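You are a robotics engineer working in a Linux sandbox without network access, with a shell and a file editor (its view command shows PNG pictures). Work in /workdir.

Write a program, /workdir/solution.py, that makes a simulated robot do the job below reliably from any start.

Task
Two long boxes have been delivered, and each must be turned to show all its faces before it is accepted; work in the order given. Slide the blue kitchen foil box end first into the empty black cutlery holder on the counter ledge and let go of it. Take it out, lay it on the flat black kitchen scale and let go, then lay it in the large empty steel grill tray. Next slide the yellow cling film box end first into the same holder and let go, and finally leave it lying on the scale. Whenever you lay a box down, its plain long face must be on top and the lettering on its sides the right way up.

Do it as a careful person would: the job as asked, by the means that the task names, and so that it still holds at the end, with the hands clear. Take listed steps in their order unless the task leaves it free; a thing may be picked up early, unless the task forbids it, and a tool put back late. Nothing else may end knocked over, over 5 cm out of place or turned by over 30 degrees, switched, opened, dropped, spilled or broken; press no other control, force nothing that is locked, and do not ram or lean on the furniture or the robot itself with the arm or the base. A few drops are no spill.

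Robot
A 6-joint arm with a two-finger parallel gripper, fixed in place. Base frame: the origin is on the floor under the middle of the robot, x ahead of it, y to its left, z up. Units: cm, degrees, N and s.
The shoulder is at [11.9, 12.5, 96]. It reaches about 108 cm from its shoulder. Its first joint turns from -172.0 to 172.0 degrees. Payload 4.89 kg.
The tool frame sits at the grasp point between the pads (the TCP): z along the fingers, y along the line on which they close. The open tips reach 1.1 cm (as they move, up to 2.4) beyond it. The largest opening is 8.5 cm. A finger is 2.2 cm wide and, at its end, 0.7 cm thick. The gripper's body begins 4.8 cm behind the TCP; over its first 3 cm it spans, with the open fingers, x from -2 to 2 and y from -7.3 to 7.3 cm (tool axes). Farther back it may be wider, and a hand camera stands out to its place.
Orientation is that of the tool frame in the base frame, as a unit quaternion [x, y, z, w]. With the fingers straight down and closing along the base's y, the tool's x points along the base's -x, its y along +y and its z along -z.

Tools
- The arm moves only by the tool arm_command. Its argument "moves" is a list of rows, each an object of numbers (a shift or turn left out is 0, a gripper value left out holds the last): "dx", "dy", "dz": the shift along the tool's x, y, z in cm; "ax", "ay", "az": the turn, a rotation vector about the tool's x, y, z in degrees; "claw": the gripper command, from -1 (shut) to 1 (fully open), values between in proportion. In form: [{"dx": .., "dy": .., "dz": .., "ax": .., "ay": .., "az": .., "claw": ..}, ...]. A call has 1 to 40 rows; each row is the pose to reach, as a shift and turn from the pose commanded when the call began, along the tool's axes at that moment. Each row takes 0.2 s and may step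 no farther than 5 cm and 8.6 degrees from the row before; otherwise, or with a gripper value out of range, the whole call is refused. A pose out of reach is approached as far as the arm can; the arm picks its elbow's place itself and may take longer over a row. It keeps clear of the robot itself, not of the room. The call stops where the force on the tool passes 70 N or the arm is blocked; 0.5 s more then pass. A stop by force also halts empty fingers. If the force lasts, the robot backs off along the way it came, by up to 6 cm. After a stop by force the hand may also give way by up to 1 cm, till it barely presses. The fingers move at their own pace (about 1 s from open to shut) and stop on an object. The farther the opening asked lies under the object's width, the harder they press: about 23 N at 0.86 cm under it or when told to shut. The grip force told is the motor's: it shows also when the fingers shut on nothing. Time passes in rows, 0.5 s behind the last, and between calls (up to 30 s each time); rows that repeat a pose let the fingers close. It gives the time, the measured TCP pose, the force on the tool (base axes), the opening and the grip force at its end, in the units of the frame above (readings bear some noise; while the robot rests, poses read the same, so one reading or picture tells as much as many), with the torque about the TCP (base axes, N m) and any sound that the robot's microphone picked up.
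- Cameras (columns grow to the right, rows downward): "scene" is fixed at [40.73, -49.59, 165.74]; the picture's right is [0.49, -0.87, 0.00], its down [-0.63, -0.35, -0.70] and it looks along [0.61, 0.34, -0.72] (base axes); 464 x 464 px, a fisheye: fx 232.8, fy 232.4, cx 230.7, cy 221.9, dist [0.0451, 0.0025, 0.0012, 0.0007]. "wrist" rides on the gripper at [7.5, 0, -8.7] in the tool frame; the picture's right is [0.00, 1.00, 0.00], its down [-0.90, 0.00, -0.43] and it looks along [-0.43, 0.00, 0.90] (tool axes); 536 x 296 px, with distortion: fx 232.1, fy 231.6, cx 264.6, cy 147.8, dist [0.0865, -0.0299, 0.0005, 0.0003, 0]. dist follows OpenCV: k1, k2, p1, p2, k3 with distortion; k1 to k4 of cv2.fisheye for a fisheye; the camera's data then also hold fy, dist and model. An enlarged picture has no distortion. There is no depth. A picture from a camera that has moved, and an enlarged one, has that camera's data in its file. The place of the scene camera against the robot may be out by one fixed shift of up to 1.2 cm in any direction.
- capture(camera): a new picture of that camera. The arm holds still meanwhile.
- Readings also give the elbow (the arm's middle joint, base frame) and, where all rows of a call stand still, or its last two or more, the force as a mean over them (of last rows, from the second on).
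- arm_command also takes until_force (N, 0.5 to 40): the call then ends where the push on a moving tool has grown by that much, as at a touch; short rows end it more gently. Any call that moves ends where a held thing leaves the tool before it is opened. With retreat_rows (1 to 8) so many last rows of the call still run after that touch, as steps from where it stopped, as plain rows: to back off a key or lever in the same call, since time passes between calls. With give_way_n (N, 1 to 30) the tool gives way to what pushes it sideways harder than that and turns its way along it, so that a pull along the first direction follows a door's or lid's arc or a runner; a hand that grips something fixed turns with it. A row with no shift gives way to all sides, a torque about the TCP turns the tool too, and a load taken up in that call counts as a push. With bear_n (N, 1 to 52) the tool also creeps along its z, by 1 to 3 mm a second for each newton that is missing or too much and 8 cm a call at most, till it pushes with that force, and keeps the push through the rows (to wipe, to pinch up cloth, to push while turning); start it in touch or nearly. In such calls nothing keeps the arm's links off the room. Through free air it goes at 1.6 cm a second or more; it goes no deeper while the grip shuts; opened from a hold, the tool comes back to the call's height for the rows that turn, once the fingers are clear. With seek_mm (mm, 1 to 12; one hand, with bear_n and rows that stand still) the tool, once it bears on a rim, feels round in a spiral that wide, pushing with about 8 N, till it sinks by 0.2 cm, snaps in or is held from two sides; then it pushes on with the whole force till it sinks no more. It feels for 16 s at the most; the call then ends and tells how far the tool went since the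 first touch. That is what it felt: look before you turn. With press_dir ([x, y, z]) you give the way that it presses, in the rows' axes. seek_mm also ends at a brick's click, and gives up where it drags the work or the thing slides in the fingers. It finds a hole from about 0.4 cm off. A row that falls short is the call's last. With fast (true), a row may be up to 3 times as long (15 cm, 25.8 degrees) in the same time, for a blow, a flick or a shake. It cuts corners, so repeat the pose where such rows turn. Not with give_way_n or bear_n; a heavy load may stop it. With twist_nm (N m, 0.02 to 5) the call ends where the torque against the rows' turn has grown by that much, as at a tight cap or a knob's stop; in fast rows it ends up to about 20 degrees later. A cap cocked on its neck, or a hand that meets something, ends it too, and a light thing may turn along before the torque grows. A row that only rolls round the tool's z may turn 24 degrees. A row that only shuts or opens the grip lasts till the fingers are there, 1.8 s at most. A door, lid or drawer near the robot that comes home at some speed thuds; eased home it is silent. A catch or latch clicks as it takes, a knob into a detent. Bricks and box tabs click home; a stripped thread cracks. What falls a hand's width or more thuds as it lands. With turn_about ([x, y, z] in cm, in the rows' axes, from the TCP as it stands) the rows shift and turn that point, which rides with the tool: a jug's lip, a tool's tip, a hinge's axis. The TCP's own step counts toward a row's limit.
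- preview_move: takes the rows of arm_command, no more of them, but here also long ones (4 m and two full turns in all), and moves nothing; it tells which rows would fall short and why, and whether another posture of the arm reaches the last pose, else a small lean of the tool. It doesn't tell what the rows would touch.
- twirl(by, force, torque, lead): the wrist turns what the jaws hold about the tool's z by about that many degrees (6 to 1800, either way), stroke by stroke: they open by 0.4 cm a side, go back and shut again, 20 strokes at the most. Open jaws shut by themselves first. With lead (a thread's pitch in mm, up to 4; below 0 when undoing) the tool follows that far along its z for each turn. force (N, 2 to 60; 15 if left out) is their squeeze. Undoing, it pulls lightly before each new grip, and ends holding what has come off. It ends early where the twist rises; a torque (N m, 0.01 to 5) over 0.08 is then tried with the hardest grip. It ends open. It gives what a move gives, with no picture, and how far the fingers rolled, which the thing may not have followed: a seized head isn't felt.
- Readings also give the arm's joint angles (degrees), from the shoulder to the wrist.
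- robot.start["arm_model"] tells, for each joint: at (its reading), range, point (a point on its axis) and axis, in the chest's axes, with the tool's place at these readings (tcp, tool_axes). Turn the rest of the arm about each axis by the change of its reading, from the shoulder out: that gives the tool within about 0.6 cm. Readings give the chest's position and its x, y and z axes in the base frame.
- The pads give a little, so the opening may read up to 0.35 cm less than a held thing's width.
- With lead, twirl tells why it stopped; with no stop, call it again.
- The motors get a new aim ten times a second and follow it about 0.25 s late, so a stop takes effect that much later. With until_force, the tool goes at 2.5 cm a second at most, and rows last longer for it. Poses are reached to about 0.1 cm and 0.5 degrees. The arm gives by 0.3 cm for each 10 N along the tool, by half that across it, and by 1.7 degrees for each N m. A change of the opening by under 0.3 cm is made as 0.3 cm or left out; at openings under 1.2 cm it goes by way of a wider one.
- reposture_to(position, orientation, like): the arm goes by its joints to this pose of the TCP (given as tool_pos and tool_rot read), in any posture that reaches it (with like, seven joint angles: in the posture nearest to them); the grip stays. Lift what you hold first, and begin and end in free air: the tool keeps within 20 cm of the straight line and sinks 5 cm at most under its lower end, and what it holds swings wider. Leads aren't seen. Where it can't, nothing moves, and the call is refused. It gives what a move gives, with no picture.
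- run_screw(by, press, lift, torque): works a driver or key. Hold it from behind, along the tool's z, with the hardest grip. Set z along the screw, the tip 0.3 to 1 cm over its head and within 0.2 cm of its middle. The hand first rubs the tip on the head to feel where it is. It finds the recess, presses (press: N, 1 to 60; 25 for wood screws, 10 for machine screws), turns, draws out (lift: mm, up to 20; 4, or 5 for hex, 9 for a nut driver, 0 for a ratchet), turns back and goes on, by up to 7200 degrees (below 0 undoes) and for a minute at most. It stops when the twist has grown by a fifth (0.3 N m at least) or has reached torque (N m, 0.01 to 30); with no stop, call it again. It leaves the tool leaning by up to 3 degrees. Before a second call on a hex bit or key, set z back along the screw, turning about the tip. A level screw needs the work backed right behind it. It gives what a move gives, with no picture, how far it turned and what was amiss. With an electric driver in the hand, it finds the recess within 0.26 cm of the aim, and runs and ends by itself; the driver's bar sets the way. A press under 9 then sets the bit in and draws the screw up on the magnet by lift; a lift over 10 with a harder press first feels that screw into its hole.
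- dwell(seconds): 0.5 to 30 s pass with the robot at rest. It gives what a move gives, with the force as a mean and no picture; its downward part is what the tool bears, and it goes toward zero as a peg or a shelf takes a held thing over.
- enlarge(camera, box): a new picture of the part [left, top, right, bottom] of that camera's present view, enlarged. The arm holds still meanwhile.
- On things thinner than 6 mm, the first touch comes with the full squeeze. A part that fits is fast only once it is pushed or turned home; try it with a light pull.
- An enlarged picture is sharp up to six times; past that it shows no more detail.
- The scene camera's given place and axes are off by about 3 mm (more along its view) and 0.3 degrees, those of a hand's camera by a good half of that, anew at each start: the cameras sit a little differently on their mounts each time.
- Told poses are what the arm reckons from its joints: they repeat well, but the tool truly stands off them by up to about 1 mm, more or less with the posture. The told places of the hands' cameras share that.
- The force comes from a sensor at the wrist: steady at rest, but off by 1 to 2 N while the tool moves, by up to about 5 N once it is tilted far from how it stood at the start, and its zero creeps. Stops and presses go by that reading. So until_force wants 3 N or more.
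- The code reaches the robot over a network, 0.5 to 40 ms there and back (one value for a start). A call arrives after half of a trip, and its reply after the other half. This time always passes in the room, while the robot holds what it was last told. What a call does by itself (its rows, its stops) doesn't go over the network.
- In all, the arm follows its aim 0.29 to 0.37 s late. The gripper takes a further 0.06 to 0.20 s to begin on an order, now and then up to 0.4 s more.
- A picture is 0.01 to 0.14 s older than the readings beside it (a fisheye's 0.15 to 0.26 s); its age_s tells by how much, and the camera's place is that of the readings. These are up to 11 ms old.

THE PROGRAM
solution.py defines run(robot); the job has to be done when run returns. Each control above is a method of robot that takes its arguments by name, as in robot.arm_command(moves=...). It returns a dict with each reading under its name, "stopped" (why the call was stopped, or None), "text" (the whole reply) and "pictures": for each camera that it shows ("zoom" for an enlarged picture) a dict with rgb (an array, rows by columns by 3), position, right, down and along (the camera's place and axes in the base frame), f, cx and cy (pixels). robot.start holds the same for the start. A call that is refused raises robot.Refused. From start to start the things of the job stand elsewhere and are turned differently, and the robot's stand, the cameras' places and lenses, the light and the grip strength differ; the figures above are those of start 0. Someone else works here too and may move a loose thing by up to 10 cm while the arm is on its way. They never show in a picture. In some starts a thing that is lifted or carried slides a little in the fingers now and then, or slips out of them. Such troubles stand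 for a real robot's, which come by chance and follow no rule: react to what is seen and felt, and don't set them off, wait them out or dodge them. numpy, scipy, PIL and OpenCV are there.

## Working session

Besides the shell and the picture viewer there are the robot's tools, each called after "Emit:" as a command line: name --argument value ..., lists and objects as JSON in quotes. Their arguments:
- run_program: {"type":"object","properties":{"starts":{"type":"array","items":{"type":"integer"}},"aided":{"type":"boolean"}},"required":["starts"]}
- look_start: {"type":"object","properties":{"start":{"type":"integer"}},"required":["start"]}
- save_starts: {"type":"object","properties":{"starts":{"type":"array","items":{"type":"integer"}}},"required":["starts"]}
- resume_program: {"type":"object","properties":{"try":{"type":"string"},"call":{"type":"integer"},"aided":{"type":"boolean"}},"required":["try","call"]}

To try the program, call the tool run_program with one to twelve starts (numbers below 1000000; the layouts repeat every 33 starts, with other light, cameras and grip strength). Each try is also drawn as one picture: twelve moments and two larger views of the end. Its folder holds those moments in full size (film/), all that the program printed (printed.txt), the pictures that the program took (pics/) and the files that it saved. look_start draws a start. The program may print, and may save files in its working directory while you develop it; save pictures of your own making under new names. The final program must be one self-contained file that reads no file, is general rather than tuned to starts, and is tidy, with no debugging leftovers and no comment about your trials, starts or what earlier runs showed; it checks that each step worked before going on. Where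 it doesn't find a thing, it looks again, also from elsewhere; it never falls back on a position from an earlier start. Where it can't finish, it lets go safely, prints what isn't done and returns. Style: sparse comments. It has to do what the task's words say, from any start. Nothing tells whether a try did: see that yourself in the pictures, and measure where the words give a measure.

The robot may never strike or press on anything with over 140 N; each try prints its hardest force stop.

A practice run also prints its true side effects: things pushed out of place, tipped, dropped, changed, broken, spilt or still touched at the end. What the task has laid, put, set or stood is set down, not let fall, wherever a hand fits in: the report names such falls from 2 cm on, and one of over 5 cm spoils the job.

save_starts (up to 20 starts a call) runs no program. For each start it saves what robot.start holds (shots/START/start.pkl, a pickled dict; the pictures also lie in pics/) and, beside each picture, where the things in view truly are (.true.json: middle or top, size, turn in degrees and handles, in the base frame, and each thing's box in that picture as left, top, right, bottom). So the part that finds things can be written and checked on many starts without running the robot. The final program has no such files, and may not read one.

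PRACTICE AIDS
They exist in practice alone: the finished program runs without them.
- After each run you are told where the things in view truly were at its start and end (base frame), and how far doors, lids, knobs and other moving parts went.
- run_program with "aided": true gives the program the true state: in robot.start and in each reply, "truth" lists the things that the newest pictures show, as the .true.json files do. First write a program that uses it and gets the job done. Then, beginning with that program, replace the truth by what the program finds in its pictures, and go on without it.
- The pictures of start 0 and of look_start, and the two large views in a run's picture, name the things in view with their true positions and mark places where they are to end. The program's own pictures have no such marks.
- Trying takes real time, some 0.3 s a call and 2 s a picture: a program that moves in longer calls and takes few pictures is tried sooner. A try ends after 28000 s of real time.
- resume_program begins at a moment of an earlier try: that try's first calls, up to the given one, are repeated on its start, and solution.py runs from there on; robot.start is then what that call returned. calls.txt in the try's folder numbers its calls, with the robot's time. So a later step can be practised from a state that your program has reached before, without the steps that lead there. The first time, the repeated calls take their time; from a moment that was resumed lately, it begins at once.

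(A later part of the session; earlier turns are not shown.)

```bash
cd /workdir; cat dev/p1_geom.py dev/p2_vision.py
```

```text
"""Stands two long boxes in the cutlery holder and lays them on the scale and in the grill tray.

Units are cm, N and radians; poses are 4 x 4 matrices in the robot's base frame.
A box's frame has x along it and z out of its plain face.
"""
import collections
import contextlib
import copy
import itertools

import cv2
import numpy as np
from scipy.optimize import minimize
from scipy.spatial.transform import Rotation

X, Y, Z = np.eye(3)
DEG = np.pi / 180
SIGNS = np.array(list(itertools.product((-1, 1), repeat=3)), float)

COUNTER_Z, LEDGE_Z = 90.0, 115.0
BOX = np.array([17.0, 3.0, 3.0])
HOLDER = np.array([6.75, 5.0, 7.5])
SCALE = np.array([8.5, 11.0, 0.9])
TRAY = np.array([18.0, 12.0, 1.25])

# Extents from the counter's front corner at the pizza warmer: x into the counter, y to the left.
FURNITURE = {
    "counter": ((0, 65), (-120, 0), (0, 90)),
    "ledge": ((35, 65), (-120, 1), (111, 115)),
    "back panel": ((60, 65), (-120, 0), (90, 111)),
    "warmer": ((4.5, 65), (1.5, 110), (0, 115)),
    "warmer handle": ((0, 5), (0, 14), (80, 97)),
    "plates": ((40.5, 65), (-78.5, -29.5), (115, 121.5)),
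    "napkins": ((55.5, 64), (-12.7, 0), (115, 126.5)),
    "straws": ((48, 63), (-3, 14), (115, 139)),
    "till": ((35, 65), (14, 110), (115, 145)),
    "wall": ((-150, 150), (-140, -119.5), (0, 250)),
    "order display": ((-60, 0), (-120, -111), (85, 125)),
    "fridge": ((68, 130), (-120, -55), (0, 210)),
}
MAST = (((-11, -6), (-20, -15), (75, 148)), ((-14, 4), (-27, -10), (147, 161)))


# ---------------------------------------------------------------- geometry

def unit(v):
    return v / (np.linalg.norm(v, axis=-1, keepdims=True) + 1e-12)


def pose(position=(0, 0, 0), rotvec=(0, 0, 0)):
    T = np.eye(4)
    T[:3, :3] = Rotation.from_rotvec(np.array(rotvec, float)).as_matrix()
    T[:3, 3] = position
    return T


def frame(position, x, z):
    z = unit(np.array(z, float))
    x = unit(x - z * (x @ z))
    T = np.eye(4)
    T[:3, :3] = np.c_[x, np.cross(z, x), z]
    T[:3, 3] = position
    return T


def inv(T):
    return np.linalg.inv(T)


def apply(T, points):
    return np.asarray(points) @ T[:3, :3].T + T[:3, 3]


def shifted(T, by):
    return pose(by) @ T


def yaw_of(T):
    return np.arctan2(T[1, 0], T[0, 0])


def rotvec_of(T):
    return Rotation.from_matrix(T[:3, :3]).as_rotvec()


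def gap(A, B):
    """Distance and angle between two poses."""
    return np.linalg.norm(A[:3, 3] - B[:3, 3]), np.linalg.norm(rotvec_of(inv(A) @ B))


def straight(A, B, step=1.0, turn=2 * DEG):
    distance, angle = gap(A, B)
    n = int(max(distance / step, angle / turn)) + 1
    D = inv(A) @ B
    return [A @ pose(D[:3, 3] * t, rotvec_of(D) * t) for t in np.arange(1, n + 1) / n]


def block(T, extents):
    """A solid, given as the pose of its middle and its half sizes."""
    extents = np.array(extents, float)
    return T @ pose(extents.mean(1)), (extents[:, 1] - extents[:, 0]) / 2


def distance_to(solid, points):
    T, half = solid
    d = abs((points - T[:3, 3].astype(points.dtype)) @ T[:3, :3].astype(points.dtype)) - half.astype(points.dtype)
    x, y, z = d[..., 0], d[..., 1], d[..., 2]
    outside = np.maximum(x, 0) ** 2 + np.maximum(y, 0) ** 2 + np.maximum(z, 0) ** 2
    return np.sqrt(outside) + np.minimum(np.maximum(np.maximum(x, y), z), 0)


def distance_along(solid, eye, rays):
    """How far each ray from the eye runs before it meets the solid; inf if it misses."""
    T, half = solid
    origin = (eye - T[:3, 3]) @ T[:3, :3]
    rays = rays @ T[:3, :3] + 1e-9
    a, b = (-half - origin) / rays, (half - origin) / rays
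    enter, leave = np.minimum(a, b).max(-1), np.maximum(a, b).min(-1)
    return np.where((enter < leave) & (enter > 0), enter, np.inf)


def hides(solid, eye, points):
    return distance_along(solid, eye, unit(points - eye)) < np.linalg.norm(points - eye, axis=-1) - 1


def chain(a, b, n, radius=0.0):
    return np.c_[np.linspace(a, b, n), np.full(n, radius)]


# ---------------------------------------------------------------- the arm's model

SHOULDER = np.array([6.0, 0.0, 96.0])
UPPER_ARM, FOREARM, SIDE_STEP, WRIST_STEP, HAND_LENGTH = 42.5, 39.2, 13.4, 10.0, 24.2
JOINT_MIN = np.array([-165, -90, 12, -60, 15, -171]) * DEG
JOINT_MAX = np.array([165, 105, 152, 265, 165, 171]) * DEG
EYE = np.array([7.5, 0.0, -8.7])
EYE_AXES = np.array([[0, 1, 0], [-0.902, 0, -0.4316], [-0.4316, 0, 0.902]])
CAMERA = np.array([8.2, 0.0, -10.2])
OPEN = 8.5


def arm_axes(q1):
    c, s = np.cos(q1), np.sin(q1)
    return np.stack([c, s, 0 * c], -1), np.stack([-s, c, 0 * c], -1)


def dot(a, b):
    return (a * b).sum(-1)


def joints_for(T):
    """Joint angles for tool poses, elbow up; NaN where out of reach."""
    T = np.asarray(T)
    x, z = T[..., :3, 0], T[..., :3, 2]
    wrist = T[..., :3, 3] - HAND_LENGTH * z - SHOULDER
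    radius = np.hypot(wrist[..., 0], wrist[..., 1])
    q1 = np.arctan2(wrist[..., 1], wrist[..., 0]) - np.arcsin(np.minimum(SIDE_STEP / radius, 1))
    out, side = arm_axes(q1)
    link = unit(np.cross(z, side))
    r, h = dot(wrist - WRIST_STEP * link, out), (wrist - WRIST_STEP * link)[..., 2]
    c = (r * r + h * h - UPPER_ARM ** 2 - FOREARM ** 2) / (2 * UPPER_ARM * FOREARM)
    q3 = np.where((abs(c) < 1) & (radius > SIDE_STEP + 3), np.arccos(np.clip(c, -1, 1)), np.nan)
    q2 = np.arctan2(r, h) - np.arctan2(FOREARM * np.sin(q3), UPPER_ARM + FOREARM * np.cos(q3))
    q4 = (q2 + q3 + np.arctan2(link[..., 2], dot(link, out)) + 76 * DEG) % (2 * np.pi) - 76 * DEG
    q5 = np.arccos(np.clip(dot(z, side), -1, 1))
    q6 = np.arctan2(dot(np.cross(x, link), z), -dot(link, x))
    return np.stack([q1, q2, q3, q4, q5, q6], -1)


def in_range(q):
    return ((q >= JOINT_MIN) & (q <= JOINT_MAX)).all(-1)


def arm_at(q):
    """Tool poses for joint angles (n, 6), and the centres of the spheres that cover the links."""
    out, side = arm_axes(q[:, 0])
    q2, q3, q4, q5, q6 = (q[:, i, None] for i in range(1, 6))
    elbow = SHOULDER + UPPER_ARM * (np.sin(q2) * out + np.cos(q2) * Z)
    end = elbow + FOREARM * (np.sin(q2 + q3) * out + np.cos(q2 + q3) * Z)
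    link = np.cos(q4 - q2 - q3) * out + np.sin(q4 - q2 - q3) * Z
    knuckle = end + SIDE_STEP * side
    z = np.cos(q5) * side + np.sin(q5) * np.cross(side, link)
    x = -np.cos(q6) * link - np.sin(q6) * np.cross(z, link)
    T = np.tile(np.eye(4), (len(q), 1, 1))
    T[:, :3] = np.stack([x, np.cross(z, x), z, knuckle + WRIST_STEP * link + HAND_LENGTH * z], -1)
    spans = ((SHOULDER - 14 * Z + 0 * side, SHOULDER + 0 * side, 3),
             (SHOULDER + 13.8 * side, elbow + 13.8 * side, 7), (elbow, end, 8),
             (end - 2 * side, knuckle, 4), (knuckle - 2.5 * link, knuckle + 5 * link, 2))
    return T, np.concatenate([np.linspace(a, b, n, axis=1) for a, b, n in spans], 1)


LINK_RADII = np.array([8.0] * 3 + [7.5] + [6.0] * 5 + [7.5, 6.5] + [4.8] * 13)
FAR_LINKS = 18


def hand_spheres(width):
    y = width / 2
    parts = [chain((0, 0, -26.5), (0, 0, -16), 4, 4.8), chain((0, 0, -13), (0, 0, -9.5), 2, 4.4),
             chain((0, 0, -7), (0, 0, -7), 1, 2.3), chain((4.5, 0, -12), CAMERA, 2, 3.0)]
    for s in (-1, 1):
        parts += [chain((x, s * (y + 0.45), -2.4), (x, s * (y + 0.45), 1.4), 3, 0.55) for x in (-0.7, 0.7)]
        parts += [chain((0, s * (y + 1.0), -3.6), (0, s * 5.3, -6.3), 2, 2.0),
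                  chain((0, s * 2.8, -7), (0, s * 4.2, -9.3), 2, 2.2)]
    return np.vstack(parts)


def hand_solids(tool, width):
    """The fingers as the wrist camera sees them, slightly oversize."""
    y = width / 2
    parts = (((-1.3, 1.3), (y - 0.25, y + 0.95), (-3.2, 1.35 + (OPEN - width) * 0.3)),
             ((-1.6, 1.6), (y + 0.1, y + 2.6), (-6, -2.7)), ((-2.0, 2.0), (3.0, 7.3), (-9, -4.6)))
    return [block(tool, (ex, sorted(s * np.array(ey)), ez)) for ex, ey, ez in parts for s in (-1, 1)]


BOX_SPHERES = np.vstack([chain((-14, 0, 0), (14, 0, 0), 11, 3.0)]
                        + [chain((-17, y, z), (17, y, z), 9) for y in (-3, 3) for z in (-3, 3)])


# ---------------------------------------------------------------- pictures

class Picture:
    """A wrist camera picture, with a coarse depth map of what is known to block the view."""

    CELL = 4

    def __init__(self, data, in_front, links):
        self.eye = np.array(data["position"], float)
        self.axes = np.array([data["right"], data["down"], data["along"]], float)
        self.focal = np.array([data["f"], data.get("fy", data["f"])])
        self.centre = np.array([data["cx"], data["cy"]])
        self.dist = np.array(data.get("dist", np.zeros(5)), float)
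        rgb = cv2.GaussianBlur(np.asarray(data["rgb"], np.float32), (0, 0), 0.6)
        self.grey = np.log(rgb.mean(2) + 12)
        self.warmth = np.log(rgb[..., 0] + 12) - np.log(rgb[..., 2] + 12)
        self.glare = np.clip((rgb[..., 1] - max(0.9 * rgb[..., 1].max(), 195)) / 10, 0, 1)
        self.rgb = rgb
        rows, columns = np.array(self.grey.shape) // self.CELL
        pixels = (np.mgrid[:rows, :columns][::-1].transpose(1, 2, 0) + 0.5) * self.CELL - 0.5
        xy = cv2.undistortPoints(((pixels - self.centre) / self.focal).reshape(-1, 1, 2), np.eye(3), self.dist)
        self.rays = unit(np.c_[xy[:, 0], np.ones(len(xy))] @ self.axes).reshape(rows, columns, 3)
        self.depth = np.full((rows, columns), 1e3, np.float32)
        for centre, radius in zip(links - self.eye, LINK_RADII + 0.5):
            along = self.rays @ centre
            covered = (along > 0) & (centre @ centre - along ** 2 < radius ** 2)
            self.depth[covered] = np.minimum(self.depth, along)[covered]
        self.depth = self.behind(in_front).depth

    def behind(self, solids):
        """The same picture with these solids blocking the view as well."""
        other = copy.copy(self)
        depth = np.min([self.depth + 1e3] + [distance_along(s, self.eye, self.rays) for s in solids], 0)
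        other.depth = np.minimum(self.depth, cv2.erode(depth.astype(np.float32), np.ones((3, 3))))
        return other

    def project(self, points):
        """Pixels of the points, and whether each is in view."""
        p = ((points - self.eye) @ self.axes.T).astype(np.float32)
        x, y, z = p[..., 0], p[..., 1], np.maximum(p[..., 2], 1e-3)
        reach = np.sqrt(x * x + y * y + z * z)
        x, y = np.clip(x / z, -1.3, 1.3), np.clip(y / z, -0.8, 0.8)
        k1, k2, p1, p2, k3 = map(float, self.dist)
        r2 = x * x + y * y
        gain = 1 + r2 * (k1 + r2 * (k2 + r2 * k3)) + 2 * (p2 * x + p1 * y)
        u = (x * gain + p2 * r2) * float(self.focal[0]) + float(self.centre[0])
        v = (y * gain + p1 * r2) * float(self.focal[1]) + float(self.centre[1])
        rows, columns = self.depth.shape
        i, j = np.clip(v / self.CELL, 0, rows - 1).astype(int), np.clip(u / self.CELL, 0, columns - 1).astype(int)
        inside = (u > 1) & (v > 1) & (u < self.grey.shape[1] - 2) & (v < self.grey.shape[0] - 2)
        return np.stack([u, v], -1), inside & (reach < self.depth[i, j] + 2.5)


def sample(image, uv):
    flat = uv.reshape(-1, uv.shape[-2], 2)
    values = cv2.remap(image, flat, None, cv2.INTER_LINEAR, borderMode=cv2.BORDER_REPLICATE)
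    return values.reshape(uv.shape[:-1] + image.shape[2:])


def plan_view(picture, image, centre, radius, cell, z):
    """The image redrawn on a level plane, indexed [x, y], and the part of it that is seen."""
    n = int(radius / cell)
    ticks = np.arange(-n, n + 1) * cell
    uv, seen = picture.project(np.stack(np.broadcast_arrays(centre[0] + ticks[:, None], centre[1] + ticks, z), -1))
    return sample(image, uv), seen.astype(np.float32)


def soft(strength, half_way):
    strength = np.maximum(strength, 0)
    return strength / (strength + half_way)


# ---------------------------------------------------------------- level edges: the room, scale, tray and holder

Fit = collections.namedtuple("Fit", "pose score seen")


def outline(hx, hy, z, sign=0, corner=1.0, weight=1.0):
    """Level edges as (axis they face, x, y, z, half length, sign of the step in brightness, weight)."""
    return ([(0, s * hx, 0, z, hy - corner, s * sign, weight) for s in (-1, 1)]
            + [(1, 0, s * hy, z, hx - corner, s * sign, weight) for s in (-1, 1)])


def edge_search(pictures, edges, centre, reach, yaws, cell, contrast, bonus=None):
    """The place within reach of centre, and the yaw, at which the edges fit the pictures best."""
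    extent = max(np.hypot(abs(x) + half * axis, abs(y) + half * (1 - axis)) for axis, x, y, _, half, _, _ in edges)
    radius = extent + reach * 1.42 + 4 * cell
    n, m = int(radius / cell), int(reach / cell)
    planes = {z: [plan_view(p, cv2.GaussianBlur(p.grey, (0, 0), 0.1 + 1.2 * cell), centre, radius, cell, z)
                  for p in pictures] for z in {edge[3] for edge in edges}}
    ticks = np.arange(-m, m + 1) * cell
    grid = np.stack(np.broadcast_arrays(ticks[:, None], ticks, 0), -1)
    piece, k = 2 * int(1.5 / cell + 1) + 1, max(1, round(0.2 / cell))
    best = Fit(None, -np.inf, 0)
    for yaw in yaws:
        turn = cv2.getRotationMatrix2D((n, n), -yaw / DEG, 1)
        turned = {z: [[cv2.warpAffine(a, turn, a.shape, borderMode=cv2.BORDER_REPLICATE) for a in view]
                      for view in views] for z, views in planes.items()}
        responses, total, in_view = {}, 0, 0
        for axis, x, y, z, half, sign, weight in edges:
            if (axis, z, sign) not in responses:
                summed = count = 0
                for grey, seen in turned[z]:
                    smooth = cv2.blur(grey, (piece, 1) if axis == 0 else (1, piece))
                    before, after = np.roll(smooth, k, axis), np.roll(smooth, -k, axis)
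                    step = sign * (after - before) if sign else cv2.magnitude(after - before, 2 * smooth - before - after)
                    summed, count = summed + seen * soft(step, contrast), count + seen
                responses[axis, z, sign] = summed, count
            length = 2 * int(half / cell) + 1
            i, j = n + round(x / cell), n + round(y / cell)
            summed, count = (cv2.blur(a, (length, 1) if axis == 0 else (1, length))[i - m:i + m + 1, j - m:j + m + 1]
                             for a in responses[axis, z, sign])
            total, in_view = total + weight * (summed + 0.04) / (count + 0.2), in_view + weight * np.minimum(count, 1)
        weights = sum(edge[6] for edge in edges)
        places = apply(pose((*centre[:2], 0), yaw * Z), grid)
        score = total / weights + (bonus(places, yaw) if bonus else 0)
        at = np.unravel_index(np.argmax(score), score.shape)
        if score[at] > best.score:
            best = Fit(pose(places[at], yaw * Z), score[at], in_view[at] / weights)
    return best
```

```bash
cd /workdir; cat dev/p3_finders.py
```

```text
ROOM_EDGES = [(0, 0, -30, 90, 30, 1, 2.0), (0, 0, -90, 90, 30, 1, 1.0), (1, 15, 0, 90, 15, -1, 1.5),
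              (0, 35, -30, 115, 30, 0, 1.0), (0, 35, -90, 115, 30, 0, 0.5), (0, 35, -30, 111, 30, 0, 0.5),
              (1, 50, 1, 115, 15, 0, 0.5), (1, 30, 1.8, 115, 22, 0, 0.5), (1, 30, 4.2, 115, 22, 0, 0.5),
              (0, 7.5, 25, 115, 20, 0, 0.5), (1, 15, -120, 90, 15, 0, 0.5)]


def find_room(pictures):
    rough = edge_search(pictures, ROOM_EDGES, (25, 15), 50, np.arange(-70, 71, 2) * DEG, 1.25, 0.15)
    return edge_search(pictures, ROOM_EDGES, rough.pose[:2, 3], 3,
                       yaw_of(rough.pose) + np.arange(-1.5, 1.6, 0.25) * DEG, 0.4, 0.08)


def furniture(room):
    return [block(room, extents) for extents in FURNITURE.values()]


Kind = collections.namedtuple("Kind", "half base edges contrast cell area")
KINDS = {
    "holder": Kind(HOLDER, LEDGE_Z, outline(6.3, 4.6, 129.9, corner=0.6), 0.08, 0.4, ((37, 62), (-34, 0))),
    "scale": Kind(SCALE, COUNTER_Z, outline(8.5, 11, 91.8, sign=1, corner=1.5), 0.2, 0.75, ((5, 45), (-85, -30))),
    "tray": Kind(TRAY, COUNTER_Z, outline(17.6, 11.6, 92.4), 0.08, 0.6, ((5, 48), (-112, -65))),
}


def find_thing(name, pictures, room, near=None, reach=13.0):
    """The holder, scale or tray, anywhere in its area or within reach of where it last was."""
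    kind = KINDS[name]
    area = np.array(kind.area, float)
    yaws = np.arange(0, 180, 4) * DEG
    if near is None:
        centre, reach = apply(room, (*area.mean(1), 0)), np.hypot(*np.ptp(area, axis=1)) / 2
    else:
        centre, yaws = near[:3, 3], yaw_of(near) + np.arange(-1, 1.01, 1 / np.ceil(reach * 0.9)) * min(reach * 3.5, 60) * DEG

    def bonus(places, yaw):
        if near is None:
            local = apply(inv(room), places)[..., :2]
            score = -1.0 * ((local < area[:, 0]) | (local > area[:, 1])).any(-1)
        else:
            score = -1.0 * (np.linalg.norm((places - centre)[..., :2], axis=-1) > reach)
        return score + (black_sides(pictures, places, yaw) if name == "holder" else 0)

    fit = edge_search(pictures, kind.edges, centre, reach, yaws, kind.cell, kind.contrast, bonus)
    fine = edge_search(pictures, kind.edges, fit.pose[:2, 3], 2 * kind.cell,
                       yaw_of(fit.pose) + np.arange(-3, 3.1, 0.5) * DEG, 0.1, kind.contrast)
    T = shifted(fine.pose, (kind.base + kind.half[2]) * Z)
    if name == "scale":
        ends = apply(T, [[(x, s * y, 0.9) for x in (-2.5, -1, 1, 2.5) for y in (7.3, 8.3, 9.3)] for s in (1, -1)])
        lit = np.zeros(2)
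        for picture in pictures:
            uv, seen = picture.project(ends)
            lit += np.median(sample(picture.grey, uv), 1) * seen.all()
        flip = lit[1] > lit[0] if near is None else T[:3, 1] @ near[:3, 1] < 0
        T = T @ pose(rotvec=np.pi * flip * Z)
    return Fit(T, fine.score, fine.seen)


def black_sides(pictures, places, yaw):
    """Rewards holder places whose body looks dark and whose foot meets the ledge in an edge."""
    turn = pose(rotvec=yaw * Z)
    body = apply(turn, [(x, y, z) for x in (-4.5, 4.5) for y in (-3, 3) for z in (117, 123, 129)])
    total = count = 0
    for picture in pictures:
        uv, seen = picture.project(places[..., None, :] + body)
        dark = np.clip((np.percentile(picture.grey, 60) - sample(picture.grey, uv)) / 0.6, -1, 1)
        total, count = total + (dark * seen).sum(-1), count + seen.sum(-1)
    return 0.2 * total / (count + 3)


# ---------------------------------------------------------------- the boxes

BEVEL = 0.15


def box_edge_samples():
    points, along, faces = [], [], []
    for axis, count in enumerate((20, 4, 4)):
        a, b = np.eye(3)[[(axis + 1) % 3, (axis + 2) % 3]]
        for s, t, f in itertools.product((-1, 1), (-1, 1), (np.arange(count) + 0.5) / count * 2 - 1):
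            points.append((s * a + t * b + f * np.eye(3)[axis]) * (BOX - BEVEL))
            along.append(np.eye(3)[axis])
            faces.append((s * a, t * b))
    return np.array(points), np.array(along), np.array(faces)


EDGE_POINTS, EDGE_ALONG, EDGE_FACES = box_edge_samples()
EDGE_WEIGHTS = 1 - 0.35 * EDGE_ALONG[:, 0]
PAST_ENDS = np.array([(s * x, 0, z) for s in (-1, 1) for x in (18.5, 21, 24) for z in (-1, 2.5)])
HUES = {"blue": (-1, 0.08, 0.3), "yellow": (1, 0.45, 0.9)}


def neutral_warmth(pictures, room):
    """The camera's colour cast, read off the steel counter."""
    points = apply(room, [(x, y, COUNTER_Z) for x in range(3, 33, 2) for y in range(-115, -40, 2)])
    values = []
    for picture in pictures:
        uv, seen = picture.project(points)
        values.append(sample(picture.warmth, uv)[seen])
    return float(np.median(np.concatenate(values)))


def colour_planes(picture, colour, cast):
    """Per pixel: the strength of the box's hue, how like the box it is, brightness and glare."""
    sign, low, high = HUES[colour]
    hue = sign * (picture.warmth - cast)
    return np.dstack([hue, np.clip((hue - low) / (high - low), 0, 1), picture.grey, picture.glare])


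def box_scores(views, poses, band):
    """How well the outline of a box at each pose matches, comparing both sides of its edges band cm out."""
    R, at = poses[:, :3, :3], poses[:, None, :3, 3]
    total = count = overrun = 0
    possible = 1e-6
    for picture, planes in views:
        eye = (picture.eye - at) @ R
        uv, seen = picture.project(PAST_ENDS @ R.transpose(0, 2, 1) + at)
        seen &= np.isinf(distance_along((pose(), BOX + 0.4), eye, unit(PAST_ENDS - eye)))
        overrun = overrun + (sample(planes, uv)[..., 1] ** 2 * seen).mean(1) / len(views)
        sight = eye - EDGE_POINTS
        facing = dot(sight[:, :, None], EDGE_FACES) > 0
        contour, crease = facing[..., 0] != facing[..., 1], facing.all(-1)
        out = unit(np.cross(EDGE_ALONG, sight))
        out *= band * np.sign(dot(out, EDGE_FACES.sum(1)))[..., None]
        uv_in, seen_in = picture.project((EDGE_POINTS - out) @ R.transpose(0, 2, 1) + at)
        uv_out, seen_out = picture.project((EDGE_POINTS + out) @ R.transpose(0, 2, 1) + at)
        hue, like, grey, glare = np.moveaxis(sample(planes, uv_in), -1, 0)
        hue_out, like_out, grey_out, glare_out = np.moveaxis(sample(planes, uv_out), -1, 0)
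        step = soft(abs(grey - grey_out), 0.1)
        rim = np.maximum(np.maximum(like, 0.7 * glare) * soft(hue - hue_out, 0.1), 0.45 * glare * step * (1 - like_out))
        fold = np.minimum(np.maximum(like, glare), np.maximum(like_out, glare_out)) * np.maximum(like, like_out)
        value = np.where(contour, rim + 0.15 * like, fold * (0.6 + 0.5 * step))
        weight = (contour + 0.5 * crease) * EDGE_WEIGHTS
        seen = weight * (seen_in & seen_out) * (1 - 0.7 * glare * glare_out * (1 - like))
        total, count, possible = total + (value * seen).sum(1), count + seen.sum(1), possible + weight.sum(1)
    return (total + 0.045 * possible) / (count + 0.15 * possible) - 0.4 * overrun, count / possible * len(views)


def fit_box(views, start, spread, rounds=8, tries=200, up=Z):
    """Refines a box pose; spread gives the doubt along and about its length, its width and up."""
    rng = np.random.default_rng(1)
    spread = np.array(spread, float)
    if abs(start[:3, 1] @ up) > abs(start[:3, 2] @ up):
        spread = spread[[0, 2, 1, 3, 5, 4]]
    mean, sigma = np.zeros(6), spread
    nearest = min(np.linalg.norm(p.eye - start[:3, 3]) for p, _ in views)
    for band in np.geomspace(np.clip(spread[:3].max(), 0.6, 2.0), nearest / 170, rounds):
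        moves = mean + sigma * rng.normal(size=(tries, 6))
        moves[0] = mean
        poses = np.tile(np.eye(4), (tries, 1, 1))
        poses[:, :3, :3], poses[:, :3, 3] = Rotation.from_rotvec(moves[:, 3:]).as_matrix(), moves[:, :3]
        scores, seen = box_scores(views, start @ poses, band)
        scores = scores - 0.002 * ((moves / (spread + 1e-9)) ** 2).sum(1)
        best = np.argsort(-scores)[:tries // 12]
        mean, sigma = moves[best].mean(0), 0.9 * moves[best].std(0) + 0.3 * sigma
    T = start @ pose(mean[:3], mean[3:])
    scores, seen = box_scores(views, T[None], max(0.25, band))
    return Fit(T, scores[0], seen[0])


def lying_candidates(views, centre, reach, z, count=3):
    """Poses of a box lying at height z that cover the most of its colour."""
    radius = reach + 22
    maps = [plan_view(picture, np.ascontiguousarray(planes[..., 1]), centre, radius, 1.0, z) for picture, planes in views]
    colour = sum(like * seen for like, seen in maps) / (sum(seen for _, seen in maps) + 0.2)
    n, found = int(radius), []
    for yaw in np.arange(0, 180, 5):
        turned = cv2.warpAffine(colour, cv2.getRotationMatrix2D((n, n), -float(yaw), 1), colour.shape)
        score = cv2.blur(turned, (7, 35)) - 0.9 * cv2.blur(turned, (19, 43))
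        i, j = np.unravel_index(np.argmax(score), score.shape)
        found.append((score[i, j], pose((*centre[:2], z), yaw * DEG * Z) @ pose((i - n, j - n, 0))))
    picked = []
    for score, T in sorted(found, key=lambda f: -f[0]):
        if score > 0.03 and all(abs(T[:3, 0] @ P[:3, 0]) < 0.97 or gap(T, P)[0] > 6 for P in picked):
            picked.append(T)
    return picked[:count]


def best_of(fits):
    return max(fits, key=lambda fit: fit.score, default=Fit(None, 0, 0))


def fit_lying(views, guess):
    """Fits a level box near the guess, starting from several places along it."""
    fits = [fit_box(views, guess @ pose((x, 0, 0)), (2.5, 2.0, 0, 0, 0, 5 * DEG), 6, 120) for x in (-9, 0, 9)]
    return fit_box(views, best_of(fits).pose, (1.0, 0.5, 0, 0, 0, 1.5 * DEG), 5, 150)


ROLLS = np.array([pose(rotvec=quarter * np.pi / 2 * X) for quarter in range(4)])
LOGO = np.array([(1.9 * np.cos(a), 3, 1.9 * np.sin(a)) for a in np.arange(10) * np.pi / 5]
                + [(x, 3, z) for x in (-3.8, 3.8) for z in (-1.5, 0, 1.5)]) + 10.2 * X


def roll_votes(views, box):
    """Support for each of ROLLS from the round logos, which sit at the reader's left on the lettered faces."""
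    logos = np.zeros((2, 4))
    for (picture, planes), end, quarter in itertools.product(views, range(2), range(4)):
        face = box @ ROLLS[quarter] @ pose(rotvec=end * np.pi * Z)
        points = apply(face, LOGO)
        uv, seen = picture.project(points)
        if seen.all() and unit(picture.eye - points[0]) @ face[:3, 1] > 0.3:
            hue = sample(planes, uv)[:, 0]
            around = min(np.median(hue[10:13]), np.median(hue[13:]))
            logos[end, quarter] += np.clip((around - np.median(hue[:10])) / (abs(around) + 0.25) * 2.5 - 0.5, 0, 1)
    return 2 * logos.sum(0) - logos.sum()
```

```bash
cd /workdir; cat dev/p4_motion.py; cat dev/wrap.py
```

```text
# ---------------------------------------------------------------- keeping clear

JOINT_SWEEP = np.array([70.0, 70.0, 55.0, 35.0, 30.0, 18.0])


class Space:
    """The clearance of the arm, and of a box that it holds, from a set of solids and from itself."""

    def __init__(self, solids, width=OPEN, grasp=None):
        self.solids, self.grasp = list(solids), grasp
        self.spheres = hand_spheres(width)
        if grasp is not None:
            self.spheres = np.vstack([self.spheres, np.c_[apply(inv(grasp), BOX_SPHERES[:, :3]), BOX_SPHERES[:, 3]]])

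    def gaps(self, q):
        tools, links = arm_at(q)
        carried = self.spheres[:, :3] @ tools[:, :3, :3].transpose(0, 2, 1) + tools[:, None, :3, 3]
        points = np.concatenate([links[:, 3:], carried], 1)
        room = np.min([distance_to(solid, points) for solid in self.solids], 0)
        far = links[:, :FAR_LINKS]
        squares = dot(carried, carried)[..., None] + dot(far, far)[:, None] - 2 * carried @ far.transpose(0, 2, 1)
        own = (np.sqrt(abs(squares)) - LINK_RADII[:FAR_LINKS]).min(-1)
        room[:, -own.shape[1]:] = np.minimum(room[:, -own.shape[1]:], own)
        return room - np.r_[LINK_RADII[3:], self.spheres[:, 3]], tools

    def clearance(self, tools):
        """The least gap at each tool pose; -inf where the arm cannot take it."""
        q = joints_for(tools)
        reached = in_range(q)
        least = np.full(reached.shape, -np.inf)
        if reached.any():
            least[reached] = self.gaps(q[reached])[0].min(1)
        return least


def resample(path, step=None, count=None):
    along = np.r_[0, np.cumsum(np.linalg.norm(np.diff(path, axis=0) * JOINT_SWEEP, axis=1) + 1e-6)]
    at = np.linspace(0, along[-1], count or int(along[-1] / step) + 2)
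    return np.stack([np.interp(at, along, joint) for joint in path.T], 1)


def find_path(space, start, goal, room=None, rounds=4):
    """A smooth way through joint space between two tool poses, as tool poses; None if there is none."""
    ends = joints_for([start, goal])
    if not np.isfinite(ends).all():
        return None
    needed = min(1.5, space.gaps(ends)[0].min() - 0.25)
    inward = X if room is None else room[:3, 0]
    rng = np.random.default_rng(0)

    def penalty(q):
        gaps, tools = space.gaps(q)
        cost = (np.maximum(7 - gaps, 0) ** 2).sum(1) * 0.1 + 12 * np.maximum(5 - gaps.min(1), 0) ** 2
        cost += (np.maximum(3 - gaps, 0) ** 2).sum(1) * 6
        if space.grasp is not None:
            middle = (tools @ inv(space.grasp))[:, :3, 3]
            cost = cost + np.maximum(12 - (middle - room[:3, 3]) @ inward, 0) ** 2 * 0.3
        return cost

    def guess():
        ways = [shifted(T, Z * up - inward * back) for T, (back, ups) in
                zip((start, goal), [(rng.uniform(0, 20), (0, rng.uniform(0, 35))) for _ in "ab"]) for up in ups]
        vias = joints_for(ways)[[0, 1, 3, 2]]
        vias = vias[in_range(vias) & (abs(vias[:, 5] - ends[[0, 0, 1, 1], 5]) < 1)]
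        return resample(np.vstack([ends[0], vias, ends[1]]), count=count)

    def objective(inner):
        path = np.vstack([ends[0], inner.reshape(-1, 6) / JOINT_SWEEP, ends[1]])
        steps = np.diff(path, axis=0) * JOINT_SWEEP
        nudged = path[1:-1, None] + np.vstack([np.zeros(6), np.diag(1e-3 / JOINT_SWEEP)])
        costs = penalty(nudged.reshape(-1, 6)).reshape(-1, 7)
        slope = (costs[:, 1:] - costs[:, :1]) / 1e-3 + 4 * (steps[:-1] - steps[1:])
        return costs[:, 0].sum() + 2 * (steps ** 2).sum(), slope.ravel()

    direct = resample(ends, step=1.5)
    if space.gaps(direct)[0].min() > (4 if len(direct) > 12 else needed) and space.grasp is None:
        return arm_at(direct)[0]
    count = int(np.clip(len(direct) / 2 + 8, 10, 40))
    bounds = list(zip(np.minimum(JOINT_MIN, ends.min(0)) * JOINT_SWEEP,
                      np.maximum(JOINT_MAX, ends.max(0)) * JOINT_SWEEP)) * (count - 2)
    for _ in range(rounds):
        guesses = [resample(ends, count=count)] + [guess() for _ in range(25)]
        first = min(guesses, key=lambda p: penalty(p).sum() + 2 * ((np.diff(p, axis=0) * JOINT_SWEEP) ** 2).sum())
        best = minimize(objective, (first[1:-1] * JOINT_SWEEP).ravel(), jac=True, method="L-BFGS-B",
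                        bounds=bounds, options={"maxiter": 80, "ftol": 1e-4}).x
        path = resample(np.vstack([ends[0], best.reshape(-1, 6) / JOINT_SWEEP, ends[1]]), step=1.0)
        if space.gaps(path)[0].min() > needed:
            return arm_at(path)[0]
    return None


# ---------------------------------------------------------------- driving the arm

class Setback(Exception):
    """A step did not work out; look again and repeat it."""


class Arm:
    def __init__(self, robot):
        self.robot, self.reading = robot, robot.start
        self.aim = self.tool
        self.claw = 1.0

    @property
    def tool(self):
        return pose(self.reading["tool_pos"], Rotation.from_quat(self.reading["tool_rot"]).as_rotvec())

    @property
    def width(self):
        return self.reading["gripper_width"]

    @property
    def gripping(self):
        return self.reading["grip_force"] > 6 and self.width > 5.2

    def send(self, poses, **options):
        rows = []
        for T in poses:
            D = inv(self.aim) @ T
            values = (*D[:3, 3], *rotvec_of(D) / DEG, self.claw)
            rows.append(dict(zip(("dx", "dy", "dz", "ax", "ay", "az", "claw"), map(float, values))))
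        try:
            self.reading = self.robot.arm_command(moves=rows, **options)
        except self.robot.Refused as refusal:
            raise Setback(f"the arm refused a move ({refusal})")
        distance, angle = gap(self.tool, poses[-1])
        arrived = not self.reading["stopped"] and distance < 1.2 and angle < 3 * DEG
        self.aim = poses[-1] if arrived else self.tool
        return arrived

    def follow(self, way, pace=1.0, **options):
        """Goes along closely spaced poses, easing in and out; tells whether it got to the last."""
        way = [self.aim, *way]
        moves = [gap(a, b) for a, b in zip(way, way[1:])]
        rows = np.r_[0, np.cumsum([max(d / 4.0, a / (7 * DEG)) / pace + 1e-6 for d, a in moves])]
        n = int(rows[-1]) + 3
        speed = np.minimum(np.minimum(np.arange(1, n + 1), np.arange(n, 0, -1)), 3)
        poses = []
        for at in np.cumsum(speed) / speed.sum() * rows[-1]:
            i = int(np.clip(np.searchsorted(rows, at), 1, len(way) - 1))
            D, t = inv(way[i - 1]) @ way[i], (at - rows[i - 1]) / (rows[i] - rows[i - 1])
            poses.append(way[i - 1] @ pose(D[:3, 3] * t, rotvec_of(D) * t))
        poses.append(poses[-1])
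        for part in np.array_split(np.array(poses), (len(poses) + 39) // 40):
            if not self.send(part, **options):
                return False
        self.aim = self.tool
        return True

    def line(self, goal, pace=0.5, **options):
        return self.follow(straight(self.aim, goal), pace, **options)

    def open_to(self, width):
        self.claw = float(np.clip(2 * width / OPEN - 1, -1, 1))
        self.send([self.aim] * 3)
        for _ in range(4):
            before = self.width
            self.send([self.aim])
            if abs(self.width - before) < 0.05:
                break

    def picture(self):
        tool = self.tool
        data = self.robot.capture(camera="wrist")["pictures"]["wrist"]
        return Picture(data, hand_solids(tool, self.width), arm_at(joints_for([tool]))[1][0])


def looking(eye, target, up):
    """The tool pose that puts the wrist camera at eye, facing target, with up at the picture's top."""
    along = unit(target - eye)
    down = unit(along * (up @ along) - up)
    axes = np.c_[np.cross(down, along), down, along] @ EYE_AXES
    return frame(eye - axes @ EYE, axes[:, 0], axes[:, 2])


def viewpoints(points, space, screens, now, inward, shun):
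    """Reachable tool poses that show the points past the hand and the screens, best first."""
    middle = points.mean(0)
    holding = space.grasp is not None
    sideways = (-30, 30) if holding else (0,)
    aims = [pose(EYE) @ pose(rotvec=EYE_AXES[0] * a * DEG) @ pose(rotvec=EYE_AXES[1] * b * DEG) @ pose(-EYE)
            for a in (-2, -12) for b in sideways]
    tools = []
    for distance, rise, turn in itertools.product((28, 36, 44, 52), (25, 38, 50, 62, 74, 85), range(-75, 76, 15)):
        ahead = Rotation.from_rotvec(turn * DEG * Z).apply(inward)
        T = looking(middle + distance * (np.sin(rise * DEG) * Z - np.cos(rise * DEG) * ahead), middle, -ahead)
        tools += [T @ aim for aim in aims]
    tools = np.array(tools)
    tools = tools[space.clearance(tools) > 3.5]
    eyes = tools[:, :3, :3] @ EYE + tools[:, :3, 3]
    local = (points - tools[:, None, :3, 3]) @ tools[:, :3, :3]
    x, y, z = np.moveaxis((local - EYE) @ EYE_AXES.T, -1, 0)
    seen = (abs(x) < 1.02 * z) & (abs(y) < 0.57 * z)
    for solid in hand_solids(pose(), 5.8 if holding else OPEN) + ([(inv(space.grasp), BOX + 0.3)] if holding else []):
        seen &= ~hides(solid, EYE, local)
    for solid in screens:
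        seen &= ~hides(solid, eyes[:, None], points)
    offsets = eyes - middle
    travel = np.linalg.norm((joints_for(tools) - joints_for(now)) * JOINT_SWEEP, axis=1)
    cost = -12 * seen.mean(1) + np.linalg.norm(offsets, axis=1) / 25 + travel / 60 - 1.5 * unit(offsets)[:, 2]
    for eye in shun:
        cost += 4 * np.maximum(1 - np.arccos(np.clip(unit(offsets) @ unit(eye - middle), -1, 1)) / (30 * DEG), 0)
    return tools[np.argsort(cost)]


# ---------------------------------------------------------------- grasps

def grasp_at(offset, pitch, side):
    """The tool in the box's frame, coming at the plain face and leaning toward the box's +x end by pitch."""
    depth = min(2.4, 2.7 * np.cos(pitch) - 1.1 * abs(np.sin(pitch)))
    return pose((offset, 0, BOX[2] - depth), pitch * Y) @ frame((0, 0, 0), side * X, -Z)


def grasps_within(reach, step):
    """Grasps on the plain face that keep the camera off the box, and how much each is disliked."""
    found = [(grasp_at(offset, pitch * DEG, side), 0.3 * offset ** 2 + (pitch / 30) ** 2) for offset, pitch, side
             in itertools.product(np.arange(-reach, reach + 0.1, step), range(-45, 46, 5), (-1, 1))]
    return map(np.array, zip(*[(G, cost) for G, cost in found if apply(G, CAMERA)[2] > BOX[2] + 3.5]))


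def rake_at(offset, lean):
    """The open fingers, camera underneath, just behind the box's top edge at +y and leaning over it."""
    along, under = np.array([0, np.sin(lean), -np.cos(lean)]), np.array([0, -np.cos(lean), -np.sin(lean)])
    return frame((offset, BOX[1] + RAKE_GAP, BOX[2]) - 1.1 * under + 0.9 * along, under, along)


RAKE_GAP = 1.5
GRASPS, GRASP_COSTS = grasps_within(3, 1.0)
DRAGS, DRAG_COSTS = grasps_within(7.5, 1.5)
RAKES, RAKE_COSTS = map(np.array, zip(*[(rake_at(offset, lean * DEG), 0.05 * offset ** 2 + (lean / 40) ** 2)
                                        for offset in range(-10, 11, 2) for lean in range(25, 61, 5)]))


# ---- DEV WRAPPER
import pickle, time, traceback
_NAMES={'blue':'kitchen foil box','yellow':'cling film box','holder':'cutlery holder','scale':'kitchen scale pan','tray':'grill tray'}
_T={};_LOG=[];_F=open('trace.txt','w');_t0=time.time()
def _w(*a): print(*a,file=_F,flush=True)
def _err(name,T):
    t=_T.get(_NAMES.get(name))
    if t is None or T is None: return ''
    c=np.array(t.get('centre',t.get('top')),float)
    if name=='scale': c=apply(pose(c,t['yaw']*DEG*Z),(0,-1.8,-.9))
    d=(T[:3,3]-c)@T[:3,:3]
    return 'err %.2f %.2f %.2f yaw %.1f tilt %s/%.1f'%(*d,(yaw_of(T)/DEG-t['yaw']+90)%180-90,t.get('tilt'),np.arcsin(T[2,0])/DEG)
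class _R:
    def __init__(s,r): s.r=r;s.start=r.start;s.Refused=r.Refused;s.n=0;s.upd(r.start)
    def upd(s,x):
        for t in x.get('truth',[]) or []: _T[t['name']]=t
        return x
    def capture(s,**k):
        s.n+=1;x=s.upd(s.r.capture(**k));s.last=x;return x
    def arm_command(s,**k):
        s.n+=1;x=s.upd(s.r.arm_command(**k))
        if x['stopped'] or 'sound' in x['text'] or 'hear' in x['text']: _w('     [%d]'%s.n,x['tool_pos'],x['ft_force'],x['gripper_width'],x['grip_force'],str(x['stopped'])[:70],[l for l in x['text'].split('\n') if 'sound' in l or 'hear' in l])
        return x
    def __getattr__(s,n): return getattr(s.r,n)
def _hook(cls,name,post):
    f=getattr(cls,name)
    def g(self,*a,**k):
        try: r=f(self,*a,**k)
        except Setback as e:
            _w('  !!',name,e);raise
        post(self,r,*a,**k);return r
    setattr(cls,name,g)
_J=[]
def _pic(self,r):
    r.n=self.robot.n;j=_J[0]
    _LOG.append(dict(n=r.n,pic=self.robot.last['pictures']['wrist'],tool=self.tool,width=self.width,truth=dict(_T),things=dict(j.things),held=j.held,grasp=j.grasp))
_hook(Arm,'picture',_pic)
def _find(s,r,name,pics,guess): _w('   find',name,[p.n for p in pics],'s%.2f v%.2f'%(r.score,r.seen),_err(name,r.pose))
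_hook(Scene,'find',_find)
_hook(Scene,'locate',lambda s,r,name:_w('  located',name,_err(name,s.things[name])))
_hook(Scene,'survey',lambda s,r:_w('room',inv(s.room)[:2,3].round(1),round(yaw_of(s.room)/DEG),'cast %.2f'%s.cast))
def _g(G): return 'off %.1f depth %.2f pitch %.1f side %d'%(G[0,3],3-max(abs(G[2,3]),abs(G[1,3])),np.arcsin(-G[0,2])/DEG,np.sign(G[0,0]))
_hook(Job,'pick',lambda s,r,c,G:_w(' picked',c,_g(G),'t=%.0f'%(time.time()-_t0)))
_hook(Job,'slide',lambda s,r,c,p:_w(' slid',c))
_hook(Job,'put',lambda s,r,p,g:_w(' put',p,'yaw',round((yaw_of(inv(s.things.get(p,s.room))@g)/DEG+90)%180-90)))
_hook(Scene,'read_faces',lambda s,r,c,p:_w('  faces',roll_votes(s.views(c,p),s.things[c]).round(1),'up %.1f'%s.things[c][2,2]))
_ps=plan_slide
def plan_slide(s,c,p):
    r=_ps(s,c,p);_w(' plan_slide',None if r is None else (r[0][:3,3].round(1),r[0][:3,2].round(2),r[1].round(1),r[2]));return r
_hook(Job,'recheck',lambda s,r,c:_w('  recheck',_err(c,s.things[c])))
_hook(Job,'grip',lambda s,r:_w('  grip %.2f'%s.squeeze,s.arm.width,s.arm.reading['grip_force']))
_hook(Scene,'check_grasp',lambda s,r,p:_w('  in hand [%d]'%s.arm.robot.n,_g(s.grasp),_err(s.held,s.arm.tool@inv(s.grasp))))
_hook(Job,'lower',lambda s,r,g:_w('  lower',r,'%.2f'%(s.arm.tool-g)[2,3]))
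_hook(Job,'complete',lambda s,r,c,p:_w('DONE',c,p,'[%d]'%s.arm.robot.n))
_i=Job.__init__
def _init(s,r): _i(s,r);_J.append(s)
Job.__init__=_init
_run=run
def run(robot):
    try: _run(_R(robot))
    except Exception: _w(traceback.format_exc());print(traceback.format_exc()[-300:])
    pickle.dump(dict(log=_LOG,room=_J[0].room,cast=_J[0].cast),open('log.pkl','wb'))
```

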